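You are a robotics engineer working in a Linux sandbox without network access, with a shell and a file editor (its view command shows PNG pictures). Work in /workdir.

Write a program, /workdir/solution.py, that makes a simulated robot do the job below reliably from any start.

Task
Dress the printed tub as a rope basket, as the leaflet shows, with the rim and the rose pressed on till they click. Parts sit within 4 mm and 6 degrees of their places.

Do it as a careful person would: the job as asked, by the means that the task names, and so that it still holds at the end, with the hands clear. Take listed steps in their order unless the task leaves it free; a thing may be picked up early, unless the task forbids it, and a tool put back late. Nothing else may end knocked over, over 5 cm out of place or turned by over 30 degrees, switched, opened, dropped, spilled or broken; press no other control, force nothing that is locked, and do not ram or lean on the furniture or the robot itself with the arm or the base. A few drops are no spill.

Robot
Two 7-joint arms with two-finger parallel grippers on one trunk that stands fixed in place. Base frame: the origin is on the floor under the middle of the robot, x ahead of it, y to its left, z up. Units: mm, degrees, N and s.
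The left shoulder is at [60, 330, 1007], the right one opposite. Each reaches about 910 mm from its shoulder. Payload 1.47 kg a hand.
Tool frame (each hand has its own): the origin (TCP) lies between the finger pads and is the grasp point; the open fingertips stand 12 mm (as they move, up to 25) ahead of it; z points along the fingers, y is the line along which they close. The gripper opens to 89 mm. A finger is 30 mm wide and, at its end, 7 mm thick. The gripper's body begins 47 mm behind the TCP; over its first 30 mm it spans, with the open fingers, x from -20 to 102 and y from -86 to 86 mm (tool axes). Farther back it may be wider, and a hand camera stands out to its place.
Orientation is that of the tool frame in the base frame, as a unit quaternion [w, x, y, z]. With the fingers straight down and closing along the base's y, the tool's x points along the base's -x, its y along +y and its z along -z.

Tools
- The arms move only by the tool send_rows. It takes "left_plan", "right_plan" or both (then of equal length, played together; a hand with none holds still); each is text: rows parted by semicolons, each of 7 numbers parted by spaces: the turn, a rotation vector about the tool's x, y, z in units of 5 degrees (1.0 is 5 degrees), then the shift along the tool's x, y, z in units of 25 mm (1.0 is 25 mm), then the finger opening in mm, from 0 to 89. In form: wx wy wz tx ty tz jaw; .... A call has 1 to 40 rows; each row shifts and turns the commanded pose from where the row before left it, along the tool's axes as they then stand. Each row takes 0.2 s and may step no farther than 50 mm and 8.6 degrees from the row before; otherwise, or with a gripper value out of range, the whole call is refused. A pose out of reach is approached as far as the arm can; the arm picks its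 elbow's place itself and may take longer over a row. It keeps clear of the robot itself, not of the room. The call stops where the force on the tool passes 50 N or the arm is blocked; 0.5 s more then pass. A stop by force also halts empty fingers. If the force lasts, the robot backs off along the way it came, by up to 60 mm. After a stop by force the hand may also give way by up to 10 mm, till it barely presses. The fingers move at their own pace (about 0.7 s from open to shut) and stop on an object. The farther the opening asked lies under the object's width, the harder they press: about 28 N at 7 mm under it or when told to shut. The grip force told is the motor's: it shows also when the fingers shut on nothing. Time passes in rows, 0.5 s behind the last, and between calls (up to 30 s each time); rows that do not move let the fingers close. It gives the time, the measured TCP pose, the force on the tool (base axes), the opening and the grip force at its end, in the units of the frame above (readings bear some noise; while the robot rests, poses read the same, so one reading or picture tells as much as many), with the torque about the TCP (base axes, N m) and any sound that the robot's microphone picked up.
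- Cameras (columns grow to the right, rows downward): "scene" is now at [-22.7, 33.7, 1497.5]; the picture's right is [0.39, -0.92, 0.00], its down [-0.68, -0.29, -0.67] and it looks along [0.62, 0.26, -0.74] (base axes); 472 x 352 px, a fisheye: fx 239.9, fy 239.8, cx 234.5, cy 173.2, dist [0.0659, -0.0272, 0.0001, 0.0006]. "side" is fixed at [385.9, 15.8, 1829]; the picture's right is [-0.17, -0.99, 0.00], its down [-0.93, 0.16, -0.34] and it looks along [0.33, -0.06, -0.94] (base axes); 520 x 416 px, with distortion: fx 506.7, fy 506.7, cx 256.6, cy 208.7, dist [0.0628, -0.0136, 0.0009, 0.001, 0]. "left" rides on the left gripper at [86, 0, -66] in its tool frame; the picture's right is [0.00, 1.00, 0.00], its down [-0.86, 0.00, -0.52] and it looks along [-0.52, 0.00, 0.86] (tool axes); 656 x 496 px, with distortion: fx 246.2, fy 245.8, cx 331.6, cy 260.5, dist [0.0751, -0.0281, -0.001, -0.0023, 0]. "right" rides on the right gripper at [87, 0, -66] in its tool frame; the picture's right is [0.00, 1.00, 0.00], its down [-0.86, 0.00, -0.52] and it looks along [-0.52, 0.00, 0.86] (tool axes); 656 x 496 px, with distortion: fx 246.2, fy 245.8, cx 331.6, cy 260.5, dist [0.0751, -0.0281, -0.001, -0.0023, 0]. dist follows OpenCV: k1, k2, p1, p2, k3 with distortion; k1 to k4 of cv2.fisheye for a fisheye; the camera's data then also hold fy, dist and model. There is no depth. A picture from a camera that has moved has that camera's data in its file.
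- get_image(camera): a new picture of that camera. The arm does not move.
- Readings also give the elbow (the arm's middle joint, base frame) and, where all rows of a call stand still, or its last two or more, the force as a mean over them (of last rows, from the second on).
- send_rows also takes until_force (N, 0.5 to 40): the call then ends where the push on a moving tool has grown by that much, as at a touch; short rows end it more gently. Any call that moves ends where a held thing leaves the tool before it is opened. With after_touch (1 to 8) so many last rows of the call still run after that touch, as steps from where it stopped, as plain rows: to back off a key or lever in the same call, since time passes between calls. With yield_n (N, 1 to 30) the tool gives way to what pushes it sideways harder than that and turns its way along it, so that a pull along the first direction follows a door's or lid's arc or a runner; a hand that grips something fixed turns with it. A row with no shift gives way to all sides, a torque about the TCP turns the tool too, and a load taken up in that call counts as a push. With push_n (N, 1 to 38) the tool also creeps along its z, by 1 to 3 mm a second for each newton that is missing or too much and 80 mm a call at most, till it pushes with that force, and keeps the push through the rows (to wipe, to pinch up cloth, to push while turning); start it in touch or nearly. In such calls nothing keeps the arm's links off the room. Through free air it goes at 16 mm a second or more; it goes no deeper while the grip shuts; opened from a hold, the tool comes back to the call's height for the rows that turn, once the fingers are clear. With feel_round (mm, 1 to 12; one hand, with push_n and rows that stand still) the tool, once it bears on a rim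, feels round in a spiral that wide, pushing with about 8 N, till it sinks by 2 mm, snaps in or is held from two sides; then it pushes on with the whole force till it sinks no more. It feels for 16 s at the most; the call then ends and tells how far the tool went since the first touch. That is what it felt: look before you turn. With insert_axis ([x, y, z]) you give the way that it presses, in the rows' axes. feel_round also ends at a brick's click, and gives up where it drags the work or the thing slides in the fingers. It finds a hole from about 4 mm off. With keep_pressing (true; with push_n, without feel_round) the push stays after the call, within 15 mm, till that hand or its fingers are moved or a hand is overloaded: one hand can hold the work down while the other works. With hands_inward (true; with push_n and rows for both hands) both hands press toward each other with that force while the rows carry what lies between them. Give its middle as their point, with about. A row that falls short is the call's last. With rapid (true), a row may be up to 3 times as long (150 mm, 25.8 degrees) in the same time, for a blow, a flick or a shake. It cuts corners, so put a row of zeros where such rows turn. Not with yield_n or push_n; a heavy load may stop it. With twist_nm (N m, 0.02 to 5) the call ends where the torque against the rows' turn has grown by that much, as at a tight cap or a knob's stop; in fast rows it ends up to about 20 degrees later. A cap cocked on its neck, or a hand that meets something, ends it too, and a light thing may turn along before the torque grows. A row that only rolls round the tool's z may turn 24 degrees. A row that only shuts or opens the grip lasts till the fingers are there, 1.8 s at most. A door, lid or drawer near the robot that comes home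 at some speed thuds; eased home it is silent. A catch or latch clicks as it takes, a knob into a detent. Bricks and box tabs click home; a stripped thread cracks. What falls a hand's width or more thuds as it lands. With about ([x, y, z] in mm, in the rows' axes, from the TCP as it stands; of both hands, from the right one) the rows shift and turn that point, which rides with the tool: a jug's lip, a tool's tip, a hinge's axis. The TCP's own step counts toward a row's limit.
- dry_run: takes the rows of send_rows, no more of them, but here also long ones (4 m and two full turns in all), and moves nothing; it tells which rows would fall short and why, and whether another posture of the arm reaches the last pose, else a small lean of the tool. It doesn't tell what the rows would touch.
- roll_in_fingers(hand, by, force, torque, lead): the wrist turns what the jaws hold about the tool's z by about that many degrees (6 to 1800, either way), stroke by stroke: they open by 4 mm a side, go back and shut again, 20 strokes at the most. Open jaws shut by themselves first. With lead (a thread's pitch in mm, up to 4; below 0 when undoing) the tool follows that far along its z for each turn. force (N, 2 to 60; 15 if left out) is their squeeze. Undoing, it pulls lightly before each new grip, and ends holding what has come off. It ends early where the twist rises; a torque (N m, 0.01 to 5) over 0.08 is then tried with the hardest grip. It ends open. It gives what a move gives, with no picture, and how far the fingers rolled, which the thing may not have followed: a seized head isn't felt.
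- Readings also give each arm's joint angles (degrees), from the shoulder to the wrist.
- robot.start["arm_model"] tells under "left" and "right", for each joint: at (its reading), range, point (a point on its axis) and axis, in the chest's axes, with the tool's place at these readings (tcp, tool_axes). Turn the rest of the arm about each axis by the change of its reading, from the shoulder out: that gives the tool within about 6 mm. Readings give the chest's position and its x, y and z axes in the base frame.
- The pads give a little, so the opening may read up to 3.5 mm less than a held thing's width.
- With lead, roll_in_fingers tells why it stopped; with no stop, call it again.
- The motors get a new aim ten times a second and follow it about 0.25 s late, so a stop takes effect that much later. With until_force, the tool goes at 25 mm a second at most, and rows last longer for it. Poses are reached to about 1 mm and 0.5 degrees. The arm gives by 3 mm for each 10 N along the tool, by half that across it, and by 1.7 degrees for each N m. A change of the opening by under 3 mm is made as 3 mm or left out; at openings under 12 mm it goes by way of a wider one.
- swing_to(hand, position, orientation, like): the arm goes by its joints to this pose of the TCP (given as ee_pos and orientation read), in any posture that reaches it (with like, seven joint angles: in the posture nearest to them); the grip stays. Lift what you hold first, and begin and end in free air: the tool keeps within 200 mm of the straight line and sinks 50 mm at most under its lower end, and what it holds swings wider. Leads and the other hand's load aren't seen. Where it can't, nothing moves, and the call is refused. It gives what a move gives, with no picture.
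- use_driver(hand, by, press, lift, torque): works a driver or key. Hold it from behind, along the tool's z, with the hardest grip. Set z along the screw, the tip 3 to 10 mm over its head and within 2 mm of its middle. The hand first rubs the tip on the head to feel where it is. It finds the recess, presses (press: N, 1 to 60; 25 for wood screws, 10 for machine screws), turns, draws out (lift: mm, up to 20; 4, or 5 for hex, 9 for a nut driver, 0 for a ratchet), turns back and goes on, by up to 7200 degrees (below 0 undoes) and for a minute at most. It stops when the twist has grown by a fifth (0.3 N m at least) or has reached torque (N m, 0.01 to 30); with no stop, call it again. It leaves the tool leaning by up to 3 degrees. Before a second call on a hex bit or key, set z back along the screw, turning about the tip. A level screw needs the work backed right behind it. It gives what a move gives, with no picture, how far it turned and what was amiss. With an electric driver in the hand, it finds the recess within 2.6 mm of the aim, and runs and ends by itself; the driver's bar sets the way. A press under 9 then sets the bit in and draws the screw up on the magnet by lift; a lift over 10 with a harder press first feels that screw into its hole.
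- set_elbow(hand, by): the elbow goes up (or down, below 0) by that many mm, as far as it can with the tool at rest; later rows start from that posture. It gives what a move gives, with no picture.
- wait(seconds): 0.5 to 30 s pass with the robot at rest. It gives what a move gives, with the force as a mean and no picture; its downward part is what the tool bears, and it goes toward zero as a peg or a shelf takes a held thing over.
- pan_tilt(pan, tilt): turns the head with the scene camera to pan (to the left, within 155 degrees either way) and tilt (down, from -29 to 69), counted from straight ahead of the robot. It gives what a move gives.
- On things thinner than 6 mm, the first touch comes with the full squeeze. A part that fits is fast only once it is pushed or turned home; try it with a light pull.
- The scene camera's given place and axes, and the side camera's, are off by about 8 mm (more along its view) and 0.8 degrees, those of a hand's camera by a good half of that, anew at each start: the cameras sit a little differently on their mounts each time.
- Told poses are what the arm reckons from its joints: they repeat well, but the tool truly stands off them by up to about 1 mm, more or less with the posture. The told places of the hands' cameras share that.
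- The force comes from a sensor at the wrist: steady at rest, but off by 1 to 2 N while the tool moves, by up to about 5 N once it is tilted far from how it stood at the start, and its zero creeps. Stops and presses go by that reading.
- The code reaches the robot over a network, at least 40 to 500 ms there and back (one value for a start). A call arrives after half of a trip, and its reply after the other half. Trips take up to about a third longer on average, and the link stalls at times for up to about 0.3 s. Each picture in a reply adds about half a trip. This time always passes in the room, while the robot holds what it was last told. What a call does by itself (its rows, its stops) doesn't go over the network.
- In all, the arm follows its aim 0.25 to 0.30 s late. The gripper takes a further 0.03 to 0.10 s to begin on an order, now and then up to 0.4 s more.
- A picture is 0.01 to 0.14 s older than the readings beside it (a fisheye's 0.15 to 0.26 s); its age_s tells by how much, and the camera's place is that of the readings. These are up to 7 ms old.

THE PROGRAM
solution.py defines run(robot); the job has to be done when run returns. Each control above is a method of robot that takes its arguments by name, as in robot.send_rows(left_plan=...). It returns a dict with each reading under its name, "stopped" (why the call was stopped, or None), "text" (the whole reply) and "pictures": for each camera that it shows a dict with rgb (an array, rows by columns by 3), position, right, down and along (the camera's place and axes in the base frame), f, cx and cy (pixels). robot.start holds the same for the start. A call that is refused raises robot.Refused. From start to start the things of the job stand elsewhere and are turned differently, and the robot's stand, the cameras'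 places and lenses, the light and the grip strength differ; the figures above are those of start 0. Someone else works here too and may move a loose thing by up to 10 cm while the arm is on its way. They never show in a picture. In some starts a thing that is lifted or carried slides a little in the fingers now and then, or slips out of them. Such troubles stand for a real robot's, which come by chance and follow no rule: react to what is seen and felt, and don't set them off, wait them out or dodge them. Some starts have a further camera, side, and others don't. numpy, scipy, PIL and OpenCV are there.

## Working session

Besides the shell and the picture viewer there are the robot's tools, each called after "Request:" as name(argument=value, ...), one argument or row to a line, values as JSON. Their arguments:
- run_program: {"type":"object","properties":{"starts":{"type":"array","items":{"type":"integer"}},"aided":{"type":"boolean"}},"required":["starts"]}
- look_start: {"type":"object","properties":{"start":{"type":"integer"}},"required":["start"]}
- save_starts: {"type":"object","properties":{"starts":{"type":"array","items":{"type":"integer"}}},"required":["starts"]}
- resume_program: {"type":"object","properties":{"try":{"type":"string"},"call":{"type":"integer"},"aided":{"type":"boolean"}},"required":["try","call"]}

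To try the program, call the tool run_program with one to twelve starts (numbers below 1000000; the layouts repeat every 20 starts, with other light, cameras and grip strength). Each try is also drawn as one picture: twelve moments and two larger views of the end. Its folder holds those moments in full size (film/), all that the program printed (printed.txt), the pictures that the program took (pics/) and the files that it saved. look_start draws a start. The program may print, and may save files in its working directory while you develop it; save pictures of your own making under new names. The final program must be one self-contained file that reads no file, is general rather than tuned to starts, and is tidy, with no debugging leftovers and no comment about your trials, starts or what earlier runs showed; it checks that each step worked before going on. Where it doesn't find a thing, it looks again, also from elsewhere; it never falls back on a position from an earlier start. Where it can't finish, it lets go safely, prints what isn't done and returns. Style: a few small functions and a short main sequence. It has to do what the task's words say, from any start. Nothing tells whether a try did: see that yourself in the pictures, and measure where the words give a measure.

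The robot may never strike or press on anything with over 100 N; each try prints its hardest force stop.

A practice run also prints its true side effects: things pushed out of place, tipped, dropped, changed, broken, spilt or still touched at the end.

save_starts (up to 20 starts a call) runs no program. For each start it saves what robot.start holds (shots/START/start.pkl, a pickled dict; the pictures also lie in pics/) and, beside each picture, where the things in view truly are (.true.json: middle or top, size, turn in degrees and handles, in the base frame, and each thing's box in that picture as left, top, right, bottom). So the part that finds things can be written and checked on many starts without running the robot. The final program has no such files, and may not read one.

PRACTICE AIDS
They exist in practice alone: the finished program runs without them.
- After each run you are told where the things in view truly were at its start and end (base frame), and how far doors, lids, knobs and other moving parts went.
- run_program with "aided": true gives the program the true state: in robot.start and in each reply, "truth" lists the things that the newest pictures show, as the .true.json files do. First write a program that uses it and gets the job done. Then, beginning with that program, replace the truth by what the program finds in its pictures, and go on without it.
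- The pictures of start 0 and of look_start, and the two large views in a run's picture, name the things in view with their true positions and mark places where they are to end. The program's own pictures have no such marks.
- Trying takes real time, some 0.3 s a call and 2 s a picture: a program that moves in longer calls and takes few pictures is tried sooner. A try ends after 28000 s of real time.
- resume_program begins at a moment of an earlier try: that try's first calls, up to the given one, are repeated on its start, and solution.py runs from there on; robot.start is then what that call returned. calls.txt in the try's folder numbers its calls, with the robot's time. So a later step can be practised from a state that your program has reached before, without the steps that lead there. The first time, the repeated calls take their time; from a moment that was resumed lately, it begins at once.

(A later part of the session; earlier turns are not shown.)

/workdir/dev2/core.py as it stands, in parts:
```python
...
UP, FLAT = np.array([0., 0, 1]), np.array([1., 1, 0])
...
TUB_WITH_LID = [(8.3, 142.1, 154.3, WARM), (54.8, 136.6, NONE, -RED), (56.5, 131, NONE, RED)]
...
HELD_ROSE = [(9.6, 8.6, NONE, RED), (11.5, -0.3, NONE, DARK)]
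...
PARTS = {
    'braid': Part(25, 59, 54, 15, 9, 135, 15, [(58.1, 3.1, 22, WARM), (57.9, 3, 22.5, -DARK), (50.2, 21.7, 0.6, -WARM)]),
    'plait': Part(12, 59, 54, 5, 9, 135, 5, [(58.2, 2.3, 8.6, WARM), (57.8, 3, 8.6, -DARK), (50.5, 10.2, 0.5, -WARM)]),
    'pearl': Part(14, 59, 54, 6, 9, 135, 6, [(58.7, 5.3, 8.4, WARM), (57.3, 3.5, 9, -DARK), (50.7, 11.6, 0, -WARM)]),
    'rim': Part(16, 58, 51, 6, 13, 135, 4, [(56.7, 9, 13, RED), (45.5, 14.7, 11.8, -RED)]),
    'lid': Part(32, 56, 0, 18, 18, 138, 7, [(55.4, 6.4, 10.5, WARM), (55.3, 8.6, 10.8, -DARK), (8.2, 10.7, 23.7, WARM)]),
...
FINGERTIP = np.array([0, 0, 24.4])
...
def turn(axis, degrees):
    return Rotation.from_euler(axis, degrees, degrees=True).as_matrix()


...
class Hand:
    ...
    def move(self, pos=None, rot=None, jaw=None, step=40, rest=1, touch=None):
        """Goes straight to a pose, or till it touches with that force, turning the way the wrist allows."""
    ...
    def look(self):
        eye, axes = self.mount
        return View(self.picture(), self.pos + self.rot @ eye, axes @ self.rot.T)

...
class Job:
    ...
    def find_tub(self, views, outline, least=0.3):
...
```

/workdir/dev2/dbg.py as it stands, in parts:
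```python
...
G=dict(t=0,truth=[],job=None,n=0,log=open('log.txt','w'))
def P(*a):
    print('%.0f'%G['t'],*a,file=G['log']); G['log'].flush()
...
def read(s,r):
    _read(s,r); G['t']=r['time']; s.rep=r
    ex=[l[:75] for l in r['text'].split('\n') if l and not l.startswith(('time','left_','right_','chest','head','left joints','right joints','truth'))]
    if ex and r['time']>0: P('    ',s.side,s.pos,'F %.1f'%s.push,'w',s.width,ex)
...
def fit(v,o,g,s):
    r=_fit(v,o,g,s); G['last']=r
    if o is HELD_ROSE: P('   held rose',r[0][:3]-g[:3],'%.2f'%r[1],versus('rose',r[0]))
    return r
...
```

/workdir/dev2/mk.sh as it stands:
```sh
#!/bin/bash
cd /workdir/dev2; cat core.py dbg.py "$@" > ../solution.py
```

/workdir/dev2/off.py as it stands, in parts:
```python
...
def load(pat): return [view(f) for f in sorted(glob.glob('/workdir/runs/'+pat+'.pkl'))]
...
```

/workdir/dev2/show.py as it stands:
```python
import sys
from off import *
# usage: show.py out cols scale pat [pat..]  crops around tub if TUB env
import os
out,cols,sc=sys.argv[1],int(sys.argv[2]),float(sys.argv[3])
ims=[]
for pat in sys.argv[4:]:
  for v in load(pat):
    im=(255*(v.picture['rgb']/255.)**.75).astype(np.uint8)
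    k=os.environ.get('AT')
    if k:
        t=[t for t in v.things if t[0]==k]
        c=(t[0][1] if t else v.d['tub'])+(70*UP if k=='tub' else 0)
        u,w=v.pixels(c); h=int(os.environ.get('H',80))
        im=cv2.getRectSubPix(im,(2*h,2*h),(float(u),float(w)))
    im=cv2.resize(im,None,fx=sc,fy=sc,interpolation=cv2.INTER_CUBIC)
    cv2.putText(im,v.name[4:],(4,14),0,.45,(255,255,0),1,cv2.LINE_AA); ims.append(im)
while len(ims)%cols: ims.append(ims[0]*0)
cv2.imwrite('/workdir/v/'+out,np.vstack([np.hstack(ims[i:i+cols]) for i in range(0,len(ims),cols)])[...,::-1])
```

View /workdir/v/a.png

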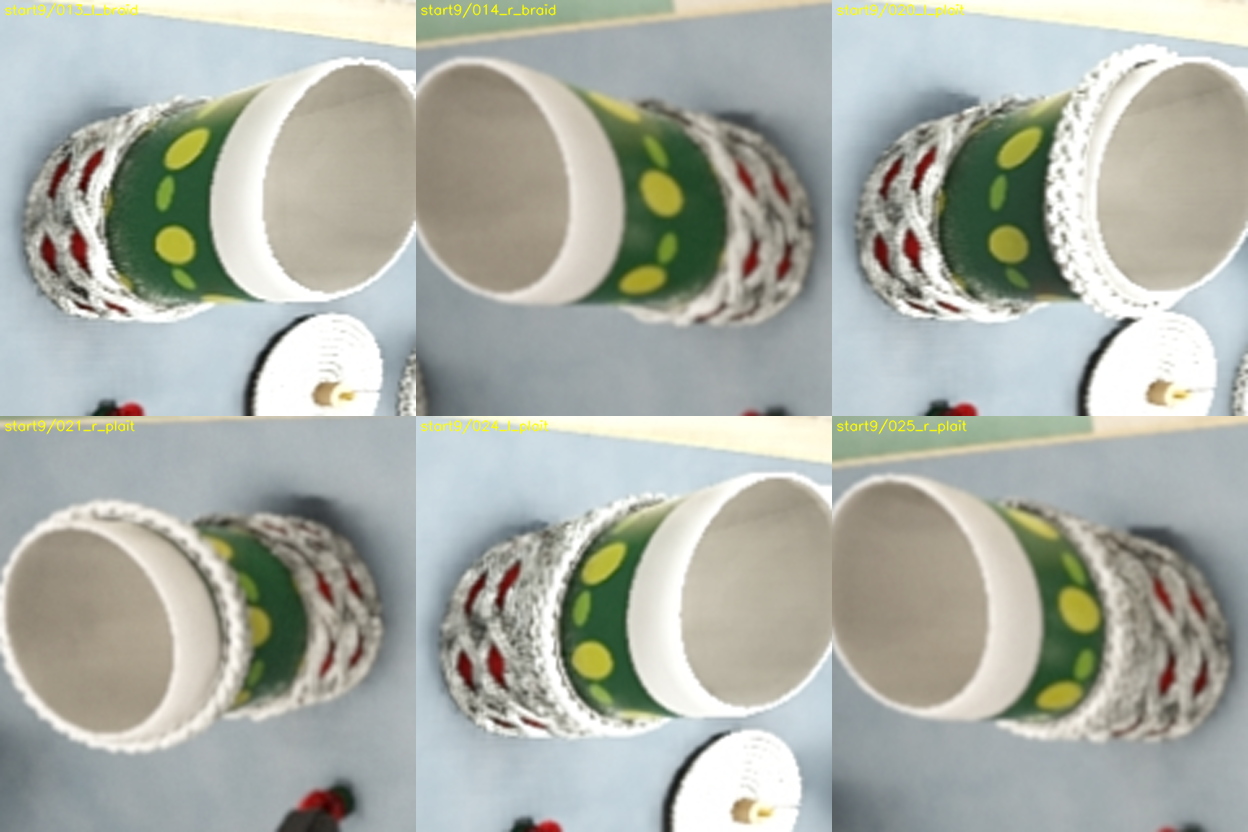

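```bash
cd /workdir; for s in 022_start1 023_start0 023_start2 023_start4 023_start8 023_start5; do echo "--- $s"; grep -v 'stops so far' runs/$s/log.txt | awk '/step 8 rose/{f=1} f' | grep -v survey | cut -c1-125 | head -34; done
```

```text
--- 022_start1
351 == step 8 rose in place False [  3.2 -12.2   0. ] 0.02
351    tub #59 [713.7   1.2 748.4] 0.52 err [ 0.7  1.2 -0.6] tilt 0
351    grasp right 0
366    picked 31.3 [0.7 0.2 0.8]
373    tub #61 [714.2   0.1 748.5] 0.73 err [ 1.2  0.1 -0.5] tilt 0
373    held rose [-1.5 -0.   0. ] 0.77 err [-0.2 -0.6  0.1] tilt 1
376      right [709.6   0.7 939.4] F 0.1 w 31.3 ["stopped in row 8 (right hand): the force on the tool changed by as much as 
379    tub #62 [714.8  -0.  748.5] 0.73 err [ 1.8 -0.  -0.5] tilt 0
379    held rose [-1.6  0.1 -0. ] 0.77 err [-0.3  0.3  0.3] tilt 1
383      right [709.9  -0.2 936.2] F 1.4 w 31.3 ["stopped in row 10 (right hand): the force on the tool changed by as much as
390      right [710.6   0.1 934.6] F 18.1 w 31.3 ['heard: snap']
392    press True [709.4   0.2 935.9]
401 == step 8 rose in place True [-0.4  1.8  0. ] 0.62
--- 023_start0
369 == step 8 rose in place False [-11.9  11.9   0. ] 0.02
369    tub #41 [710.9  -3.  748.5] 0.53 err [-2.1 -2.  -0.5] tilt 0
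369    grasp [584.6 -22.5] right 0
384    picked 31.3 [-0.3 -0.6  0.1]
391    tub #43 [714.   -1.7 748.5] 0.70 err [ 1.  -0.7 -0.5] tilt 0
391    held rose [ 0.4 -0.2 -0. ] 0.79 err [ 1.5 -1.  -1.1] tilt 1
395      right [706.7  -1.8 940.8] F 0.8 w 30.4 ['stopped in row 8 (right hand): the force on the tool changed by as much as 
398    tub #44 [713.9  -1.5 748.5] 0.70 err [ 0.9 -0.5 -0.5] tilt 0
398    held rose [1.7 1.6 0. ] 0.75 err [ 3.5  0.2 -2.2] tilt 12
402      right [706.1  -3.2 940.5] F 0.7 w 30.4 ['stopped in row 8 (right hand): the force on the tool changed by as much as 
405    tub #45 [714.2  -1.3 748.5] 0.70 err [ 1.2 -0.3 -0.5] tilt 0
405    held rose [1.8 1.9 0. ] 0.76 err [ 3.9 -0.3 -2.4] tilt 11
409      right [708.8  -3.5 938.7] F 0.3 w 30.4 ['stopped in row 9 (right hand): the force on the tool changed by as much as 
412    tub #46 [714.4  -0.9 748.5] 0.71 err [ 1.4  0.1 -0.5] tilt 0
412    held rose [ 1.7  1.8 -0. ] 0.75 err [ 3.7  0.2 -2. ] tilt 11
416      right [703.6  -2.4 940.3] F 0.7 w 30.4 ['stopped in row 8 (right hand): the force on the tool changed by as much as 
419    tub #47 [714.2  -0.7 748.5] 0.71 err [ 1.2  0.3 -0.5] tilt 0
419    held rose [ 1.7  1.6 -0. ] 0.75 err [ 3.5  0.2 -2.4] tilt 11
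423      right [706.    0.5 940.7] F 0.8 w 30.4 ['stopped in row 8 (right hand): the force on the tool changed by as much as 
426    tub #48 [714.4  -0.7 748.5] 0.71 err [ 1.4  0.3 -0.5] tilt 0
426    held rose [1.7 1.7 0. ] 0.75 err [ 4.3  0.4 -2.2] tilt 11
430      right [706.7  -4.7 935.9] F 0.0 w 30.0 ['stopped in row 10 (right hand): the force on the tool changed by as much as
454    press False [712.5  -0.9 975.4]
455    seat MISHAP the rose does not go on
475    put_on MISHAP the rose does not go on
478 == step 8 rose in place False [1.2 7.1 0. ] 0.02
478    tub #50 [713.5  -2.6 748.5] 0.56 err [-0.5 -2.6 -0.5] tilt 0
478    grasp [585.  -19.5] right 0
493    picked 30.9 [ 0.5  0.2 -0.1]
500    tub #52 [715.8  -0.8 748.5] 0.71 err [ 1.8 -0.8 -0.5] tilt 0
500    held rose [-0.5  0.   0. ] 0.79 err [ 1.5 -0.  -0.3] tilt 0
511    press True [709.8  -0.8 934.7]
520 == step 8 rose in place True [-2.1 -2.5  0. ] 0.61
--- 023_start2
427 == step 8 rose in place False [ 2.8 11.1  0. ] 0.02
427    tub #48 [713.7   0.2 749. ] 0.46 err [-0.3  0.2 -0. ] tilt 0
427    grasp [588.  -20.3] right 0
442    picked 31.2 [-0.4 -0.3  0.8]
448    tub #50 [713.9   1.6 749. ] 0.70 err [-0.1  1.6 -0. ] tilt 0
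448    held rose [-0.2  0.2  0. ] 0.78 err [-0.2  0.9  0.4] tilt 1
452      right [707.2   1.4 936.6] F 0.9 w 31.2 ['stopped in row 9 (right hand): the force on the tool changed by as much as 
459      right [707.8   1.7 934.8] F 19.1 w 31.2 ['heard: snap']
461    press True [706.7   1.3 936. ]
470 == step 8 rose in place True [0.2 1.4 0. ] 0.61
--- 023_start4
493 == step 8 rose in place False [-6.7  6.2  0. ] 0.01
493    tub #47 [712.7  -4.8 748.9] 0.44 err [ 0.7 -1.8 -0.1] tilt 0
493    grasp [587.3 -19.8] right -1
510    picked 31.2 [0.3 0.4 0.5]
519    tub #49 [712.7  -5.  748.7] 0.71 err [ 0.7 -2.  -0.3] tilt 0
519    held rose [0.1 0.1 0. ] 0.78 err [ 0.9 -0.9 -0.7] tilt 0
530      right [706.1  -4.8 933.9] F 17.4 w 31.2 ['heard: snap']
532    press True [706.3  -4.6 934.2]
542 == step 8 rose in place True [0.2 0.2 0. ] 0.61
--- 023_start8
556 == step 8 rose in place False [-4.1 -5.2  0. ] 0.01
556    tub #52 [714.1   3.3 748.7] 0.49 err [ 1.1  3.3 -0.3] tilt 0
556    grasp [588.2 -16.9] right 0
574    picked 31.1 [-0.   0.   1.1]
583    tub #54 [713.    1.3 748.6] 0.66 err [ 0.   1.3 -0.4] tilt 0
583    held rose [ 0.5  0.5 -0. ] 0.77 err [ 2.2  0.6 -1.3] tilt 1
595      right [706.9   1.5 933.1] F 17.5 w 31.1 ['heard: snap']
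596    press True [707.    1.7 934.2]
606 == step 8 rose in place True [0.3 1.8 0. ] 0.62
--- 023_start5
392 == step 8 rose in place False [-2.3 35.1  0. ] 0.04
392    tub #44 [714.8  -0.6 749. ] 0.47 err [ 0.8 -0.6 -0. ] tilt 0
392    grasp [587.7 -19.1] right 0
407    picked 31.2 [0.2 0.4 0.3]
410      right [580.4 -20.5 893.8] F -0.7 w 0.0 ['stopped in row 4 (right hand): the held thing left the tool; the commanded 
419    put_on MISHAP the fingers are empty
423 == step 8 rose in place False [-5.  11.5  0. ] 0.02
423    tub #47 [714.9  -1.4 748.9] 0.44 err [ 0.9 -1.4 -0.1] tilt 0
423    grasp [584.1 -13.1] right 0
437    picked 33.4 [0.7 0.3 2.4]
444    tub #49 [714.2  -0.  748.9] 0.72 err [ 0.2 -0.  -0.1] tilt 0
444    held rose [4.6 0.3 0. ] 0.38 err [ 4.8 -0.6 -2. ] tilt 80
448      right [703.2  -0.1 939.5] F 0.6 w 33.4 ['stopped in row 9 (right hand): the force on the tool changed by as much as 
450    tub #50 [714.4   0.5 748.9] 0.72 err [ 0.4  0.5 -0.1] tilt 0
450    held rose [5.4 0.5 0. ] 0.42 err [ 5.1 -0.2 -1.6] tilt 80
454      right [702.4   0.1 939.5] F 0.7 w 33.4 ['stopped in row 8 (right hand): the force on the tool changed by as much as 
457    tub #51 [714.8   0.3 748.9] 0.71 err [ 0.8  0.3 -0.1] tilt 0
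457    held rose [5.9 1.1 0. ] 0.40 err [ 6.3  0.4 -1.8] tilt 80
461      right [705.1  -0.8 939.4] F 0.6 w 33.4 ['stopped in row 9 (right hand): the force on the tool changed by as much as 
464    tub #52 [714.7   0.4 748.9] 0.72 err [ 0.7  0.4 -0.1] tilt 0
464    held rose [ 6.   1.5 -0. ] 0.30 err [ 6.5  0.7 -1.9] tilt 80
468      right [699.8  -1.3 938.3] F 0.4 w 33.4 ['stopped in row 9 (right hand): the force on the tool changed by as much as 
470    tub #53 [715.    0.5 748.9] 0.71 err [ 1.   0.5 -0.1] tilt 0
470    held rose [9.8 3.2 0. ] 0.27 err [10.7  2.8 -2. ] tilt 80
474      right [698.9   0.1 938.7] F 0.3 w 33.4 ['stopped in row 9 (right hand): the force on the tool changed by as much as 
477    tub #54 [714.8   0.3 748.9] 0.70 err [ 0.8  0.3 -0.1] tilt 0
477    held rose [ 7.5  2.  -0. ] 0.26 err [ 7.3  1.2 -1.6] tilt 80
481      right [700.2  -3.4 937.7] F 0.4 w 33.4 ['stopped in row 10 (right hand): the force on the tool changed by as much as
504    press False [708.1   0.5 974.2]
506    seat MISHAP the rose does not go on
526    put_on MISHAP the rose does not go on
530 == step 8 rose in place False [ -4.6 -11.4   0. ] 0.04
530    tub #56 [726.6   8.1 748.9] 0.46 err [ 1.6  0.1 -0.1] tilt 0
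530    grasp [582.3  -9.8] right 10
```

```bash
cd /workdir; for s in 022_start1 023_start0 023_start2 023_start4 023_start8; do echo $s; grep -n 'get_image' runs/$s/calls.txt | tail -12 | cut -c1-60 | tr '\n' ';'; echo; done; sed -n '1,4p' runs/023_start0/calls.txt | cut -c1-200; ls dev; cd dev2;  AT=rose H=70 python show.py a.png 3 3 '023_start0/04[34]*' '022_start1/06[12]*' '023_start5/049*' '023_start8/054*'
```

```text
022_start1
185:185 313.7 s get_image;188:188 323.5 s get_image;197:197 336.7 s get_image;204:204 350.9 s get_image;205:205 351.1 s get_image;206:206 351.4 s get_image;207:207 351.6 s get_image;210:210 360.5 s get_image;219:219 372.7 s get_image;224:224 379.3 s get_image;236:236 400.9 s get_image;237:237 401.1 s get_image;
023_start0
199:199 391.2 s get_image;204:204 398.0 s get_image;209:209 404.9 s get_image;214:214 412.1 s get_image;219:219 419.0 s get_image;224:224 425.9 s get_image;252:252 478.0 s get_image;253:253 478.1 s get_image;256:256 487.5 s get_image;265:265 500.1 s get_image;276:276 520.0 s get_image;277:277 520.2 s get_image;
023_start2
176:176 366.5 s get_image;178:178 369.6 s get_image;190:190 388.0 s get_image;191:191 388.1 s get_image;194:194 399.4 s get_image;203:203 412.9 s get_image;210:210 426.7 s get_image;211:211 426.8 s get_image;214:214 436.3 s get_image;223:223 448.5 s get_image;235:235 469.9 s get_image;236:236 470.0 s get_image;
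023_start4
177:177 422.8 s get_image;179:179 426.6 s get_image;191:191 448.4 s get_image;192:192 448.9 s get_image;195:195 461.1 s get_image;204:204 477.6 s get_image;211:211 493.5 s get_image;212:212 494.0 s get_image;215:215 504.1 s get_image;224:224 519.0 s get_image;235:235 542.2 s get_image;236:236 542.7 s get_image;
023_start8
204:204 484.6 s get_image;206:206 488.5 s get_image;218:218 511.0 s get_image;219:219 511.6 s get_image;222:222 523.7 s get_image;231:231 540.0 s get_image;238:238 556.5 s get_image;239:239 557.1 s get_image;242:242 567.6 s get_image;251:251 583.1 s get_image;262:262 606.9 s get_image;263:263 607.4 s get_image;
1 3.7 s swing_to
2 5.1 s send_rows
3 5.2 s get_image
4 7.0 s send_rows
calib.py
cam.py
data.py
e1.py
e10.py
e2.py
e3.py
e4.py
e5.py
e6.py
e7.py
e8.py
e9.py
f2.py
f3.py
fing.py
fit0.py
fit1.py
kin.py
lib.py
lib2.py
mont.py
s1.py
s10.py
s11.py
s2.py
s3.py
s4.py
s5.py
s6.py
s7.py
s8.py
s9.py
t1.py
v1.py
vis.py
zoom.py
```

View /workdir/v/a.png

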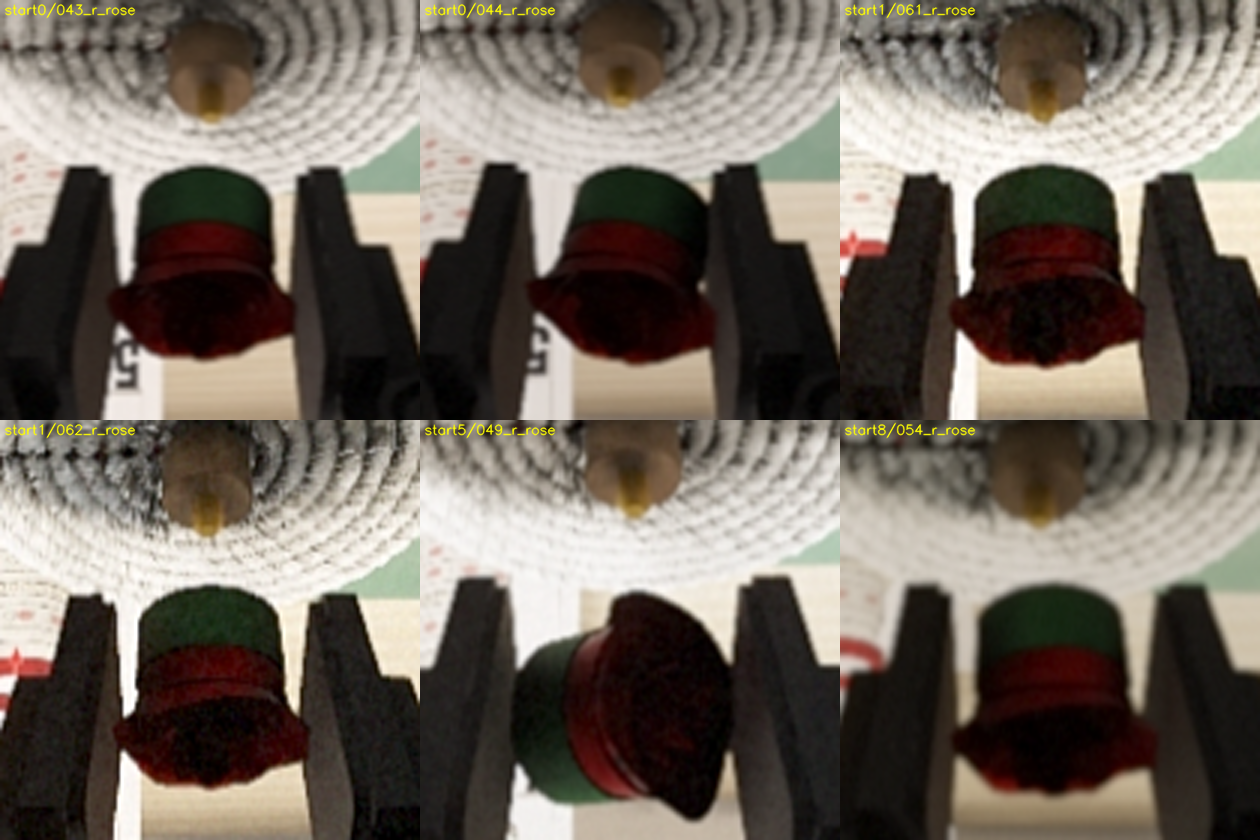

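```bash
cd /workdir/dev2; cat > x1.py <<'E'

def load_state(robot):
    import glob
    st=STATES[min(STATES,key=lambda k:abs(STATES[k]['t']-robot.start['time']))]
    hands=[Hand(robot,'left'),Hand(robot,'right')]
    for h in hands:
        h.mount=tuple(np.array(a) for a in st[h.side]); h.jaw=0 if h.width<40 else 89
    job=Job(hands); job.tub=np.array(st['tub']); job.step=st['step']; job.boards=[job.tub[2]]*5; job.snapped={'rim'} if job.step>6 else set()
    return hands,job
def tr(k):
    t=[t for t in G['truth'] if t[0]==k]; return (t[0][1],t[0][2]) if t else None
E
cat > mkstate.py <<'E'
# mkstate.py run:call:pic ...
import sys,glob,pickle
S={}
for a in sys.argv[1:]:
    run,call,n=a.split(':'); D='/workdir/runs/'+run
    t=float([l for l in open(D+'/calls.txt') if l.split()[0]==call][0].split()[1])
    d=pickle.load(open(glob.glob(D+'/%03d_*.pkl'%int(n))[0],'rb')); s=dict(t=t,tub=d['tub'].tolist(),step=d['step'])
    for side in ('left','right'):
        m=pickle.load(open(sorted(glob.glob(D+'/*_%s_braid.pkl'%side[0]))[0],'rb'))['mount']; s[side]=[x.tolist() for x in m]
    S[a]=s
open('/workdir/dev2/states.py','w').write('\nSTATES=%r\n'%S)
E
python mkstate.py 023_start0:199:43 022_start1:219:61 023_start2:223:50 023_start4:224:49 023_start8:251:54
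cat > e1.py <<'E'
def run(robot):
    hands,job=load_state(robot); h=hands[1]; rot=h.rot; part=PARTS['rose']
    held=-rot.T@(rot@rot.T@(turn('z',0)@[0,0,6])-rot@FINGERTIP)
    def meas(tag):
        v=h.look(); job.find_tub([v],TUB_WITH_LID)
        under=fit([v],HELD_ROSE,h.pos+h.rot@held,[1.5,1.5,0,0,0])[0][:3]
        P(tag,'tcp',h.pos,'aim',h.pos+(job.tub-under)*FLAT,'gap',round(under[2]-job.tub[2]-163,1),'true lid',tr('lid'),'rose',tr('rose'))
        return h.pos+(job.tub-under)*FLAT+(job.tub[2]+163-under[2])*UP
    m=meas('A'); h.move(m+4*UP,rot,step=8,rest=2); m=meas('B'); 
    for d in [(0,0),(1,0),(-1,0),(0,1),(0,-1),(2,0),(-2,0),(0,2),(0,-2),(3,0),(-3,0),(0,3),(0,-3)]:
        a=m+np.r_[d,0]; h.move(a+3*UP,rot,rest=2); p0=h.pos
        h.move(a-7*UP,rot,step=.6,touch=2,rest=0)
        P('probe',d,'from',p0-m,'to',h.pos-m,'F',h.rep['right_contact_force'],h.width)
        h.move(h.pos*FLAT+(m[2]+3)*UP,rot,step=4)
    h.move(m+4*UP,rot,step=8,rest=2); meas('C')
E
sed -i "s/'truth'))\]/'truth','stops so far'))]/" dbg.py; ./mk.sh states.py x1.py e1.py
```

```text
(no output)
```

Request:
resume_program(
  try="023_start0",
  call=199,
  aided=true,
)

```text
start 0: the program ran to its end; ended at 464 s after 44 calls; force stops 0; side effects: dt rose is still touched; picture: runs/024_start0/film.png
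truly, at the start (base frame, mm): printed tub middle [712.0, 0.0, 816.0], turned -90.0 degrees; braid hoop middle [602.0, 190.0, 761.0], turned -90.0 degrees; braid hoop middle [752.0, -190.0, 761.0], turned -90.0 degrees; plait hoop middle [602.0, 340.0, 755.0], turned -90.0 degrees; pearl hoop middle [752.0, -340.0, 756.0], turned -90.0 degrees; plait hoop middle [602.0, -340.0, 755.0], turned -90.0 degrees; braid hoop middle [752.0, 190.0, 761.0], turned -90.0 degrees; coiled tub lid middle [602.0, -190.0, 765.0], turned -90.0 degrees; satin rim middle [752.0, 340.0, 757.0], turned -90.0 degrees; rose knob middle [587.0, -20.0, 762.0], turned -90.0 degrees; grey work board middle [677.0, 0.0, 744.0], turned -90.0 degrees
truly, at the end (base frame, mm): printed tub middle [712.0, -1.0, 816.0], turned -90.0 degrees; braid hoop middle [713.0, -1.0, 794.0], turned -90.0 degrees; braid hoop middle [713.0, 1.0, 769.0], turned -89.0 degrees; plait hoop middle [714.0, -1.0, 813.0], turned -91.0 degrees; pearl hoop middle [714.0, -1.0, 826.0], turned -86.0 degrees; plait hoop middle [713.0, -2.0, 839.0], turned -87.0 degrees; braid hoop middle [711.0, 0.0, 857.0], turned -91.0 degrees; coiled tub lid middle [711.0, -1.0, 896.0], turned -90.0 degrees; satin rim middle [712.0, -1.0, 879.0], turned -90.0 degrees; rose knob middle [710.0, -1.0, 931.0], turned -78.0 degrees; grey work board middle [677.0, 0.0, 744.0], turned -90.0 degrees; leaflet middle [992.0, -237.0, 873.0], turned -88.0 degrees
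```

```bash
cd /workdir; grep -v 'stopped in' runs/024_start0/log.txt | cut -c1-200
```

```text
391      left [ 599.8  299.6 1009.6] F 0.2 w 88.8 ['taken']
391      right [704.7  -3.  964.1] F -0.1 w 31.3 ['taken']
391    tub #1 [714.2  -1.6 748.5] 0.70 err [ 1.2 -0.6 -0.5] tilt 0
391    held rose [ 0.3 -0.1  0. ] 0.78 err [ 1.7 -1.  -0.9] tilt 1
391 A tcp [704.7  -3.  964.1] aim [707.2  -1.6 964.1] gap 23.1 true lid (array([712.,  -1., 880.]), 0) rose (array([710. ,  -2. , 935.5]), 1)
393    tub #2 [713.4  -1.7 748.5] 0.66 err [ 0.4 -0.7 -0.5] tilt 0
393    held rose [ 1.8  1.9 -0. ] 0.67 err [ 3.6  0.2 -2.2] tilt 12
393 B tcp [706.2  -1.7 944.8] aim [705.   -3.6 944.8] gap 3.8 true lid (array([712.,  -1., 880.]), 0) rose (array([711. ,   0. , 917.5]), 12)
398 probe (0, 0) from [1.  0.7 3. ] to [ 0.5  0.5 -0.5] F [0.6, 0.5, 1.1] 30.4
403 probe (1, 0) from [ 0.8 -0.6  3.9] to [ 1.9 -0.3 -2.4] F [0.2, 0.2, 0.3] 30.4
408 probe (-1, 0) from [-1.9 -0.1  2.9] to [-0.5 -0.  -0.8] F [0.8, 0.3, 0.9] 30.4
413 probe (0, 1) from [0.7 1.3 2.7] to [-0.   1.1 -0.5] F [0.4, 0.2, 1.1] 30.4
418 probe (0, -1) from [-0.  -1.1  2.9] to [-0.2 -1.1 -2.5] F [0.9, 0.4, -0.2] 30.4
424 probe (2, 0) from [ 1.8 -0.6  3.3] to [ 2.3 -0.2 -3. ] F [0.7, 0.3, 0.5] 30.4
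430 probe (-2, 0) from [-2.  -0.5  3.2] to [-2.3 -0.3 -0.9] F [0.7, 0.0, 0.8] 30.0
434 probe (0, 2) from [0.5 2.3 3.1] to [ 0.3  2.2 -0.3] F [0.5, 0.2, 0.6] 30.0
440 probe (0, -2) from [-0. -2.  3.] to [-0.  -1.9 -3.7] F [1.4, 0.3, 0.7] 30.0
445 probe (3, 0) from [2.7 0.2 3.1] to [ 3.6 -0.1 -1. ] F [0.2, 0.1, 0.4] 30.0
450 probe (-3, 0) from [-3.4  0.3  2.9] to [-2.8 -0.  -0.7] F [0.5, 0.1, 0.6] 30.0
456 probe (0, 3) from [0.3 3.  3.8] to [-0.1  2.6 -0.4] F [1.0, 0.2, 0.6] 30.0
461 probe (0, -3) from [-0.1 -2.6  2.8] to [ 0.8 -2.3 -4. ] F [1.1, 0.4, 1.3] 30.0
464    tub #3 [711.9  -1.3 748.5] 0.60 err [-0.1 -0.3 -0.5] tilt 0
464    held rose [1.6 1.7 0. ] 0.70 err [ 3.1 -0.  -1.8] tilt 11
464 C tcp [704.9  -2.9 945.2] aim [703.7  -3.2 945.2] gap 4.2 true lid (array([711.,  -1., 880.]), 0) rose (array([710. ,  -1. , 917.5]), 11)
```

Request:
resume_program(
  try="022_start1",
  call=219,
  aided=true,
)

```text
start 1: the program ran to its end; ended at 439 s after 44 calls; force stops 0; side effects: dt rose is still touched; picture: runs/025_start1/film.png
truly, at the start (base frame, mm): printed tub middle [712.0, 0.0, 816.0], turned -90.0 degrees; braid hoop middle [602.0, 190.0, 761.0], turned -90.0 degrees; braid hoop middle [752.0, -190.0, 761.0], turned -90.0 degrees; plait hoop middle [602.0, 340.0, 755.0], turned -90.0 degrees; pearl hoop middle [752.0, -340.0, 756.0], turned -90.0 degrees; plait hoop middle [602.0, -340.0, 755.0], turned -90.0 degrees; braid hoop middle [752.0, 190.0, 761.0], turned -90.0 degrees; coiled tub lid middle [602.0, -190.0, 765.0], turned -90.0 degrees; satin rim middle [752.0, 340.0, 757.0], turned -90.0 degrees; rose knob middle [587.0, -20.0, 762.0], turned -90.0 degrees
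truly, at the end (base frame, mm): printed tub middle [713.0, 0.0, 816.0], turned -90.0 degrees; braid hoop middle [713.0, -1.0, 794.0], turned -89.0 degrees; braid hoop middle [712.0, 0.0, 857.0], turned -88.0 degrees; plait hoop middle [712.0, 0.0, 813.0], turned -90.0 degrees; pearl hoop middle [714.0, 0.0, 826.0], turned -87.0 degrees; plait hoop middle [715.0, 0.0, 839.0], turned -86.0 degrees; braid hoop middle [715.0, 1.0, 769.0], turned -107.0 degrees; coiled tub lid middle [713.0, -1.0, 896.0], turned -90.0 degrees; satin rim middle [713.0, 0.0, 879.0], turned -90.0 degrees; rose knob middle [714.0, -1.0, 928.0], turned -90.0 degrees; grey work board middle [677.0, 0.0, 744.0], turned -90.0 degrees; leaflet middle [973.0, -237.0, 873.0], turned -89.0 degrees; napkin middle [876.0, 562.0, 758.0], its own corners [[880.0, 675.0, 741.0], [917.0, 583.0, 741.0], [835.0, 468.0, 741.0], [790.0, 622.0, 741.0]], 33% lying open
```

Request:
resume_program(
  try="023_start2",
  call=223,
  aided=true,
)

```text
start 2: the program ran to its end; ended at 515 s after 44 calls; force stops 0; side effects: dt rose is still touched; picture: runs/026_start2/film.png
truly, at the start (base frame, mm): printed tub middle [712.0, 0.0, 816.0], turned -90.0 degrees; braid hoop middle [602.0, 190.0, 761.0], turned -90.0 degrees; braid hoop middle [752.0, -190.0, 761.0], turned -90.0 degrees; plait hoop middle [602.0, 340.0, 755.0], turned -90.0 degrees; pearl hoop middle [752.0, -340.0, 756.0], turned -90.0 degrees; plait hoop middle [602.0, -340.0, 755.0], turned -90.0 degrees; braid hoop middle [752.0, 190.0, 761.0], turned -90.0 degrees; coiled tub lid middle [602.0, -190.0, 765.0], turned -90.0 degrees; satin rim middle [752.0, 340.0, 757.0], turned -90.0 degrees; rose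 knob middle [587.0, -20.0, 762.0], turned -90.0 degrees; grey work board middle [677.0, 0.0, 744.0], turned -90.0 degrees
truly, at the end (base frame, mm): printed tub middle [714.0, 0.0, 816.0], turned -90.0 degrees; braid hoop middle [713.0, 1.0, 857.0], turned -91.0 degrees; braid hoop middle [713.0, 2.0, 794.0], turned -86.0 degrees; plait hoop middle [712.0, 0.0, 813.0], turned -90.0 degrees; pearl hoop middle [714.0, 2.0, 826.0], turned -86.0 degrees; plait hoop middle [713.0, 1.0, 839.0], turned -29.0 degrees; braid hoop middle [714.0, -1.0, 769.0], turned -92.0 degrees; coiled tub lid middle [712.0, 0.0, 896.0], turned -89.0 degrees; satin rim middle [714.0, 0.0, 879.0], turned -91.0 degrees; rose knob middle [713.0, 1.0, 928.0], turned -90.0 degrees; grey work board middle [677.0, 0.0, 744.0], turned -90.0 degrees; leaflet middle [986.0, -238.0, 873.0], turned -91.0 degrees
```

Request:
resume_program(
  try="023_start8",
  call=251,
  aided=true,
)

```text
start 8: the program ran to its end; ended at 670 s after 44 calls; force stops 0; side effects: dt rose is still touched; picture: runs/027_start8/film.png
truly, at the start (base frame, mm): printed tub middle [712.0, 0.0, 816.0], turned -90.0 degrees; braid hoop middle [602.0, 190.0, 761.0], turned -90.0 degrees; braid hoop middle [752.0, -190.0, 761.0], turned -90.0 degrees; plait hoop middle [602.0, 340.0, 755.0], turned -90.0 degrees; pearl hoop middle [752.0, -340.0, 756.0], turned -90.0 degrees; plait hoop middle [602.0, -340.0, 755.0], turned -90.0 degrees; braid hoop middle [752.0, 190.0, 761.0], turned -90.0 degrees; coiled tub lid middle [602.0, -190.0, 765.0], turned -90.0 degrees; satin rim middle [752.0, 340.0, 757.0], turned -90.0 degrees; rose knob middle [587.0, -20.0, 762.0], turned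 -90.0 degrees
truly, at the end (base frame, mm): printed tub middle [713.0, 0.0, 816.0], turned -90.0 degrees; braid hoop middle [712.0, 1.0, 769.0], turned -91.0 degrees; braid hoop middle [713.0, 1.0, 794.0], turned -85.0 degrees; plait hoop middle [712.0, 0.0, 813.0], turned -90.0 degrees; pearl hoop middle [714.0, 1.0, 826.0], turned -88.0 degrees; plait hoop middle [712.0, -1.0, 839.0], turned -28.0 degrees; braid hoop middle [712.0, 1.0, 857.0], turned -90.0 degrees; coiled tub lid middle [711.0, 1.0, 896.0], turned -91.0 degrees; satin rim middle [713.0, 0.0, 879.0], turned -90.0 degrees; rose knob middle [710.0, 0.0, 930.0], turned -90.0 degrees; grey work board middle [677.0, 0.0, 744.0], turned -90.0 degrees; leaflet middle [960.0, -240.0, 873.0], turned -90.0 degrees
```

```bash
cd /workdir; for r in runs/02[5-7]*; do echo $r; grep -v 'stopped in' $r/log.txt | grep -v "taken\|tub #\|held rose" | cut -c1-170; done
```

```text
runs/025_start1
373 A tcp [707.    0.2 963.1] aim [709.4   0.  963.1] gap 22.1 true lid (array([714.,   1., 880.]), 0) rose (array([712. ,   1. , 933.5]), 1)
375 B tcp [709.9   0.2 945.2] aim [709.1  -0.4 945.2] gap 4.2 true lid (array([714.,   1., 880.]), 0) rose (array([715. ,   0. , 915.5]), 1)
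380 probe (0, 0) from [-0.1 -0.3  3. ] to [-0.7  0.1 -4.8] F [0.2, -0.2, 0.8] 31.3
385 probe (1, 0) from [ 0.7 -0.1  2.4] to [ 0.6  0.2 -0.4] F [0.2, -0.3, 0.7] 31.3
392 probe (-1, 0) from [-0.7 -0.   3.9] to [-1.5 -0.3 -4.7] F [0.0, -0.2, 0.9] 31.3
396 probe (0, 1) from [-0.4  0.6  2.6] to [0.2 0.5 0. ] F [-0.1, 0.0, 0.3] 31.3
401 probe (0, -1) from [-0.4 -0.6  2.9] to [-0.1 -0.8 -1. ] F [0.1, 0.4, 0.4] 31.3
406 probe (2, 0) from [2.2 0.3 2.7] to [1.7 0.2 0.1] F [-0.3, -0.1, 0.7] 31.3
410 probe (-2, 0) from [-2.3 -0.4  2.5] to [-1.7 -0.3 -0.7] F [0.5, -0.4, 0.6] 31.3
415 probe (0, 2) from [-0.1  1.8  3. ] to [-0.2  1.8  0.3] F [0.4, -0.4, 1.3] 31.3
419 probe (0, -2) from [-0.1 -2.   2.8] to [ 0.1 -1.1 -1.6] F [-0.2, -0.2, 0.0] 31.3
423 probe (3, 0) from [ 3.  -0.9  2.5] to [ 2.9 -0.   1.3] F [0.0, -0.3, 0.4] 31.3
428 probe (-3, 0) from [-3.9 -0.6  2.7] to [-2.5 -0.6 -0.4] F [0.3, 0.1, 1.1] 31.3
433 probe (0, 3) from [0.  2.7 2.9] to [-0.1  3.   1. ] F [-0.1, -0.1, 0.7] 31.3
437 probe (0, -3) from [-0.6 -2.8  3. ] to [ 0.3 -2.2  0.6] F [-0.2, 0.4, 0.6] 31.3
439 C tcp [709.3  -0.6 944.4] aim [708.4  -1.5 944.4] gap 3.4 true lid (array([713.,  -1., 880.]), 0) rose (array([714. ,  -1. , 914.5]), 1)
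runs/026_start2
448 A tcp [706.5   0.8 963.1] aim [707.7   1.5 963.1] gap 21.6 true lid (array([714.,   1., 880.]), 0) rose (array([713.,   0., 933.]), 1)
450 B tcp [707.6   0.7 945.6] aim [707.1   1.3 945.6] gap 4.1 true lid (array([714.,   1., 880.]), 0) rose (array([714. ,   0. , 915.5]), 1)
455 probe (0, 0) from [0.4 0.6 2.3] to [ 0.5  0.4 -4.8] F [0.5, -0.4, 0.2] 31.2
460 probe (1, 0) from [1.2 0.7 3.5] to [ 0.9  0.7 -1.8] F [0.4, -0.2, 0.3] 31.2
465 probe (-1, 0) from [-0.7 -0.7  2.9] to [-0.8 -0.4 -0.8] F [0.7, -0.1, 0.3] 31.2
471 probe (0, 1) from [-0.3  0.7  3.1] to [ 0.9  1.4 -4.8] F [0.3, -0.3, 1.0] 31.2
476 probe (0, -1) from [-0.1 -1.2  3. ] to [ 0.2 -0.4 -0.3] F [1.0, 0.1, 1.0] 31.2
481 probe (2, 0) from [ 1.3 -0.6  3.1] to [ 1.9  0.1 -0.4] F [0.2, -0.2, 0.4] 31.2
485 probe (-2, 0) from [-2.3 -0.1  3.7] to [-2.   0.4  0.1] F [0.5, -0.2, -0.1] 31.2
490 probe (0, 2) from [-0.1  0.8  3.2] to [ 0.7  2.1 -0.2] F [0.0, -0.5, 0.2] 31.2
495 probe (0, -2) from [-0.3 -1.6  3.2] to [ 0.1 -1.5 -0.7] F [0.6, 0.2, 1.1] 31.2
499 probe (3, 0) from [3.1 0.1 2.6] to [3.  0.2 1.1] F [0.6, -0.4, 0.5] 31.2
504 probe (-3, 0) from [-2.1  0.   3.3] to [-3.  -0.4 -0.3] F [0.8, -0.6, 0.5] 31.2
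508 probe (0, 3) from [0.3 3.5 3.5] to [0.4 3.5 1. ] F [0.3, -0.5, 0.8] 31.2
512 probe (0, -3) from [ 0.2 -3.5  3.1] to [ 0.2 -3.4  1.2] F [0.3, -0.2, 0.5] 31.2
514 C tcp [706.2   1.8 945. ] aim [705.4   0.8 945. ] gap 3.5 true lid (array([712.,   0., 880.]), 0) rose (array([713.,   1., 915.]), 1)
runs/027_start8
583 A tcp [707.1   3.  962.8] aim [705.9   0.7 962.8] gap 21.7 true lid (array([712.,   1., 880.]), 0) rose (array([712. ,   3. , 934.5]), 1)
586 B tcp [706.1   0.8 945.2] aim [705.5   0.8 945.2] gap 4.1 true lid (array([712.,   1., 880.]), 0) rose (array([711. ,   0. , 916.5]), 1)
592 probe (0, 0) from [0.3 0.2 2.4] to [ 0.4  0.6 -2.6] F [0.5, -0.7, 0.8] 31.1
599 probe (1, 0) from [ 0.9 -0.4  3. ] to [ 0.8  0.7 -6.4] F [-0.2, -1.3, 0.6] 31.1
605 probe (-1, 0) from [-1.1 -0.4  3.6] to [-1.   0.  -1.5] F [0.8, -0.5, 0.9] 31.1
612 probe (0, 1) from [-0.7  0.9  3.2] to [ 0.4  1.1 -3.4] F [0.0, -0.9, -0.2] 31.1
618 probe (0, -1) from [-0.2 -0.9  2.5] to [ 0.6 -0.3 -2.6] F [0.3, -0.4, 0.7] 31.1
625 probe (2, 0) from [ 2.3 -0.6  3.5] to [ 1.8 -0.2 -2.4] F [-0.4, -0.8, 0.5] 31.1
630 probe (-2, 0) from [-1.8  0.7  3. ] to [-1.8  0.6 -0.3] F [0.0, -1.2, 1.2] 31.1
637 probe (0, 2) from [-0.5  2.2  2.9] to [ 0.7  1.2 -2.1] F [0.0, -1.5, 0.8] 31.1
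643 probe (0, -2) from [-0.1 -2.5  3.6] to [ 0.4 -1.9 -0.9] F [0.0, -0.2, 0.8] 31.1
649 probe (3, 0) from [ 2.7 -0.6  2.7] to [ 2.3 -0.2 -2. ] F [-0.5, -1.0, 0.7] 31.1
655 probe (-3, 0) from [-3.3  0.1  2.6] to [-2.2 -0.4 -0.4] F [-0.2, -1.1, 0.6] 31.1
661 probe (0, 3) from [-0.4  2.6  3.1] to [ 0.8  2.4 -1.3] F [-0.2, -1.3, 1.0] 31.1
667 probe (0, -3) from [-0.4 -3.6  4. ] to [-0.1 -3.1 -0.1] F [-0.3, -1.1, 0.8] 31.1
670 C tcp [705.2  -0.1 945. ] aim [704.2   0.4 945. ] gap 3.9 true lid (array([711.,   1., 880.]), 0) rose (array([710. ,   0. , 916.5]), 1)
```

```bash
cd /workdir/dev2; ls ../runs/02[01]_start3/*.pkl | xargs -n1 basename | tr '\n' ' '; ls ../runs/023_start5/*rose.pkl | xargs -n1 basename | tr '\n' ' '; python -c "
from off import *
for v in load('023_start5/*rose')+load('02[01]_start3/*'):
  for t in v.d['truth'] or []:
    if t['name']=='rose knob' and v.p[2]<900: print(v.name,v.p,{k:t[k] for k in t if k!='name'})
"; AT=rose H=40 python show.py a.png 4 4 '023_start5/04[5-8]*' '023_start5/05[5-9]*' '023_start5/06[0-2]*'
```

```text
03857_r_fallen.pkl 03876_r_fallen.pkl 045_r_rose.pkl 046_l_rose.pkl 047_r_rose.pkl 048_r_rose.pkl 049_r_rose.pkl 050_r_rose.pkl 051_r_rose.pkl 052_r_rose.pkl 053_r_rose.pkl 054_r_rose.pkl 055_l_rose.pkl 056_r_rose.pkl 057_r_rose.pkl 058_l_rose.pkl 059_r_rose.pkl 060_l_rose.pkl 061_r_rose.pkl 062_r_rose.pkl 063_l_rose.pkl 064_r_rose.pkl 065_r_rose.pkl 066_l_rose.pkl 067_r_rose.pkl 068_r_rose.pkl 069_l_rose.pkl 070_r_rose.pkl 071_l_rose.pkl 072_r_rose.pkl 073_r_rose.pkl 074_l_rose.pkl 075_r_rose.pkl Traceback (most recent call last):
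  File "<string>", line 3, in <module>
    for v in load('023_start5/*rose')+load('02[01]_start3/*'):
                                      ~~~~^^^^^^^^^^^^^^^^^^^
  File "/workdir/dev2/off.py", line 16, in load
    def load(pat): return [view(f) for f in sorted(glob.glob('/workdir/runs/'+pat+'.pkl'))]
                           ~~~~^^^
  File "/workdir/dev2/off.py", line 12, in view
    d=ld(f); p,R=d['pose']; e,A=d['mount'] if 'mount' in d else CAL[f.split('/')[-2],d['side'][0]][:2]
                                                                ~~~^^^^^^^^^^^^^^^^^^^^^^^^^^^^^^^
KeyError: ('020_start3', 'r')
```

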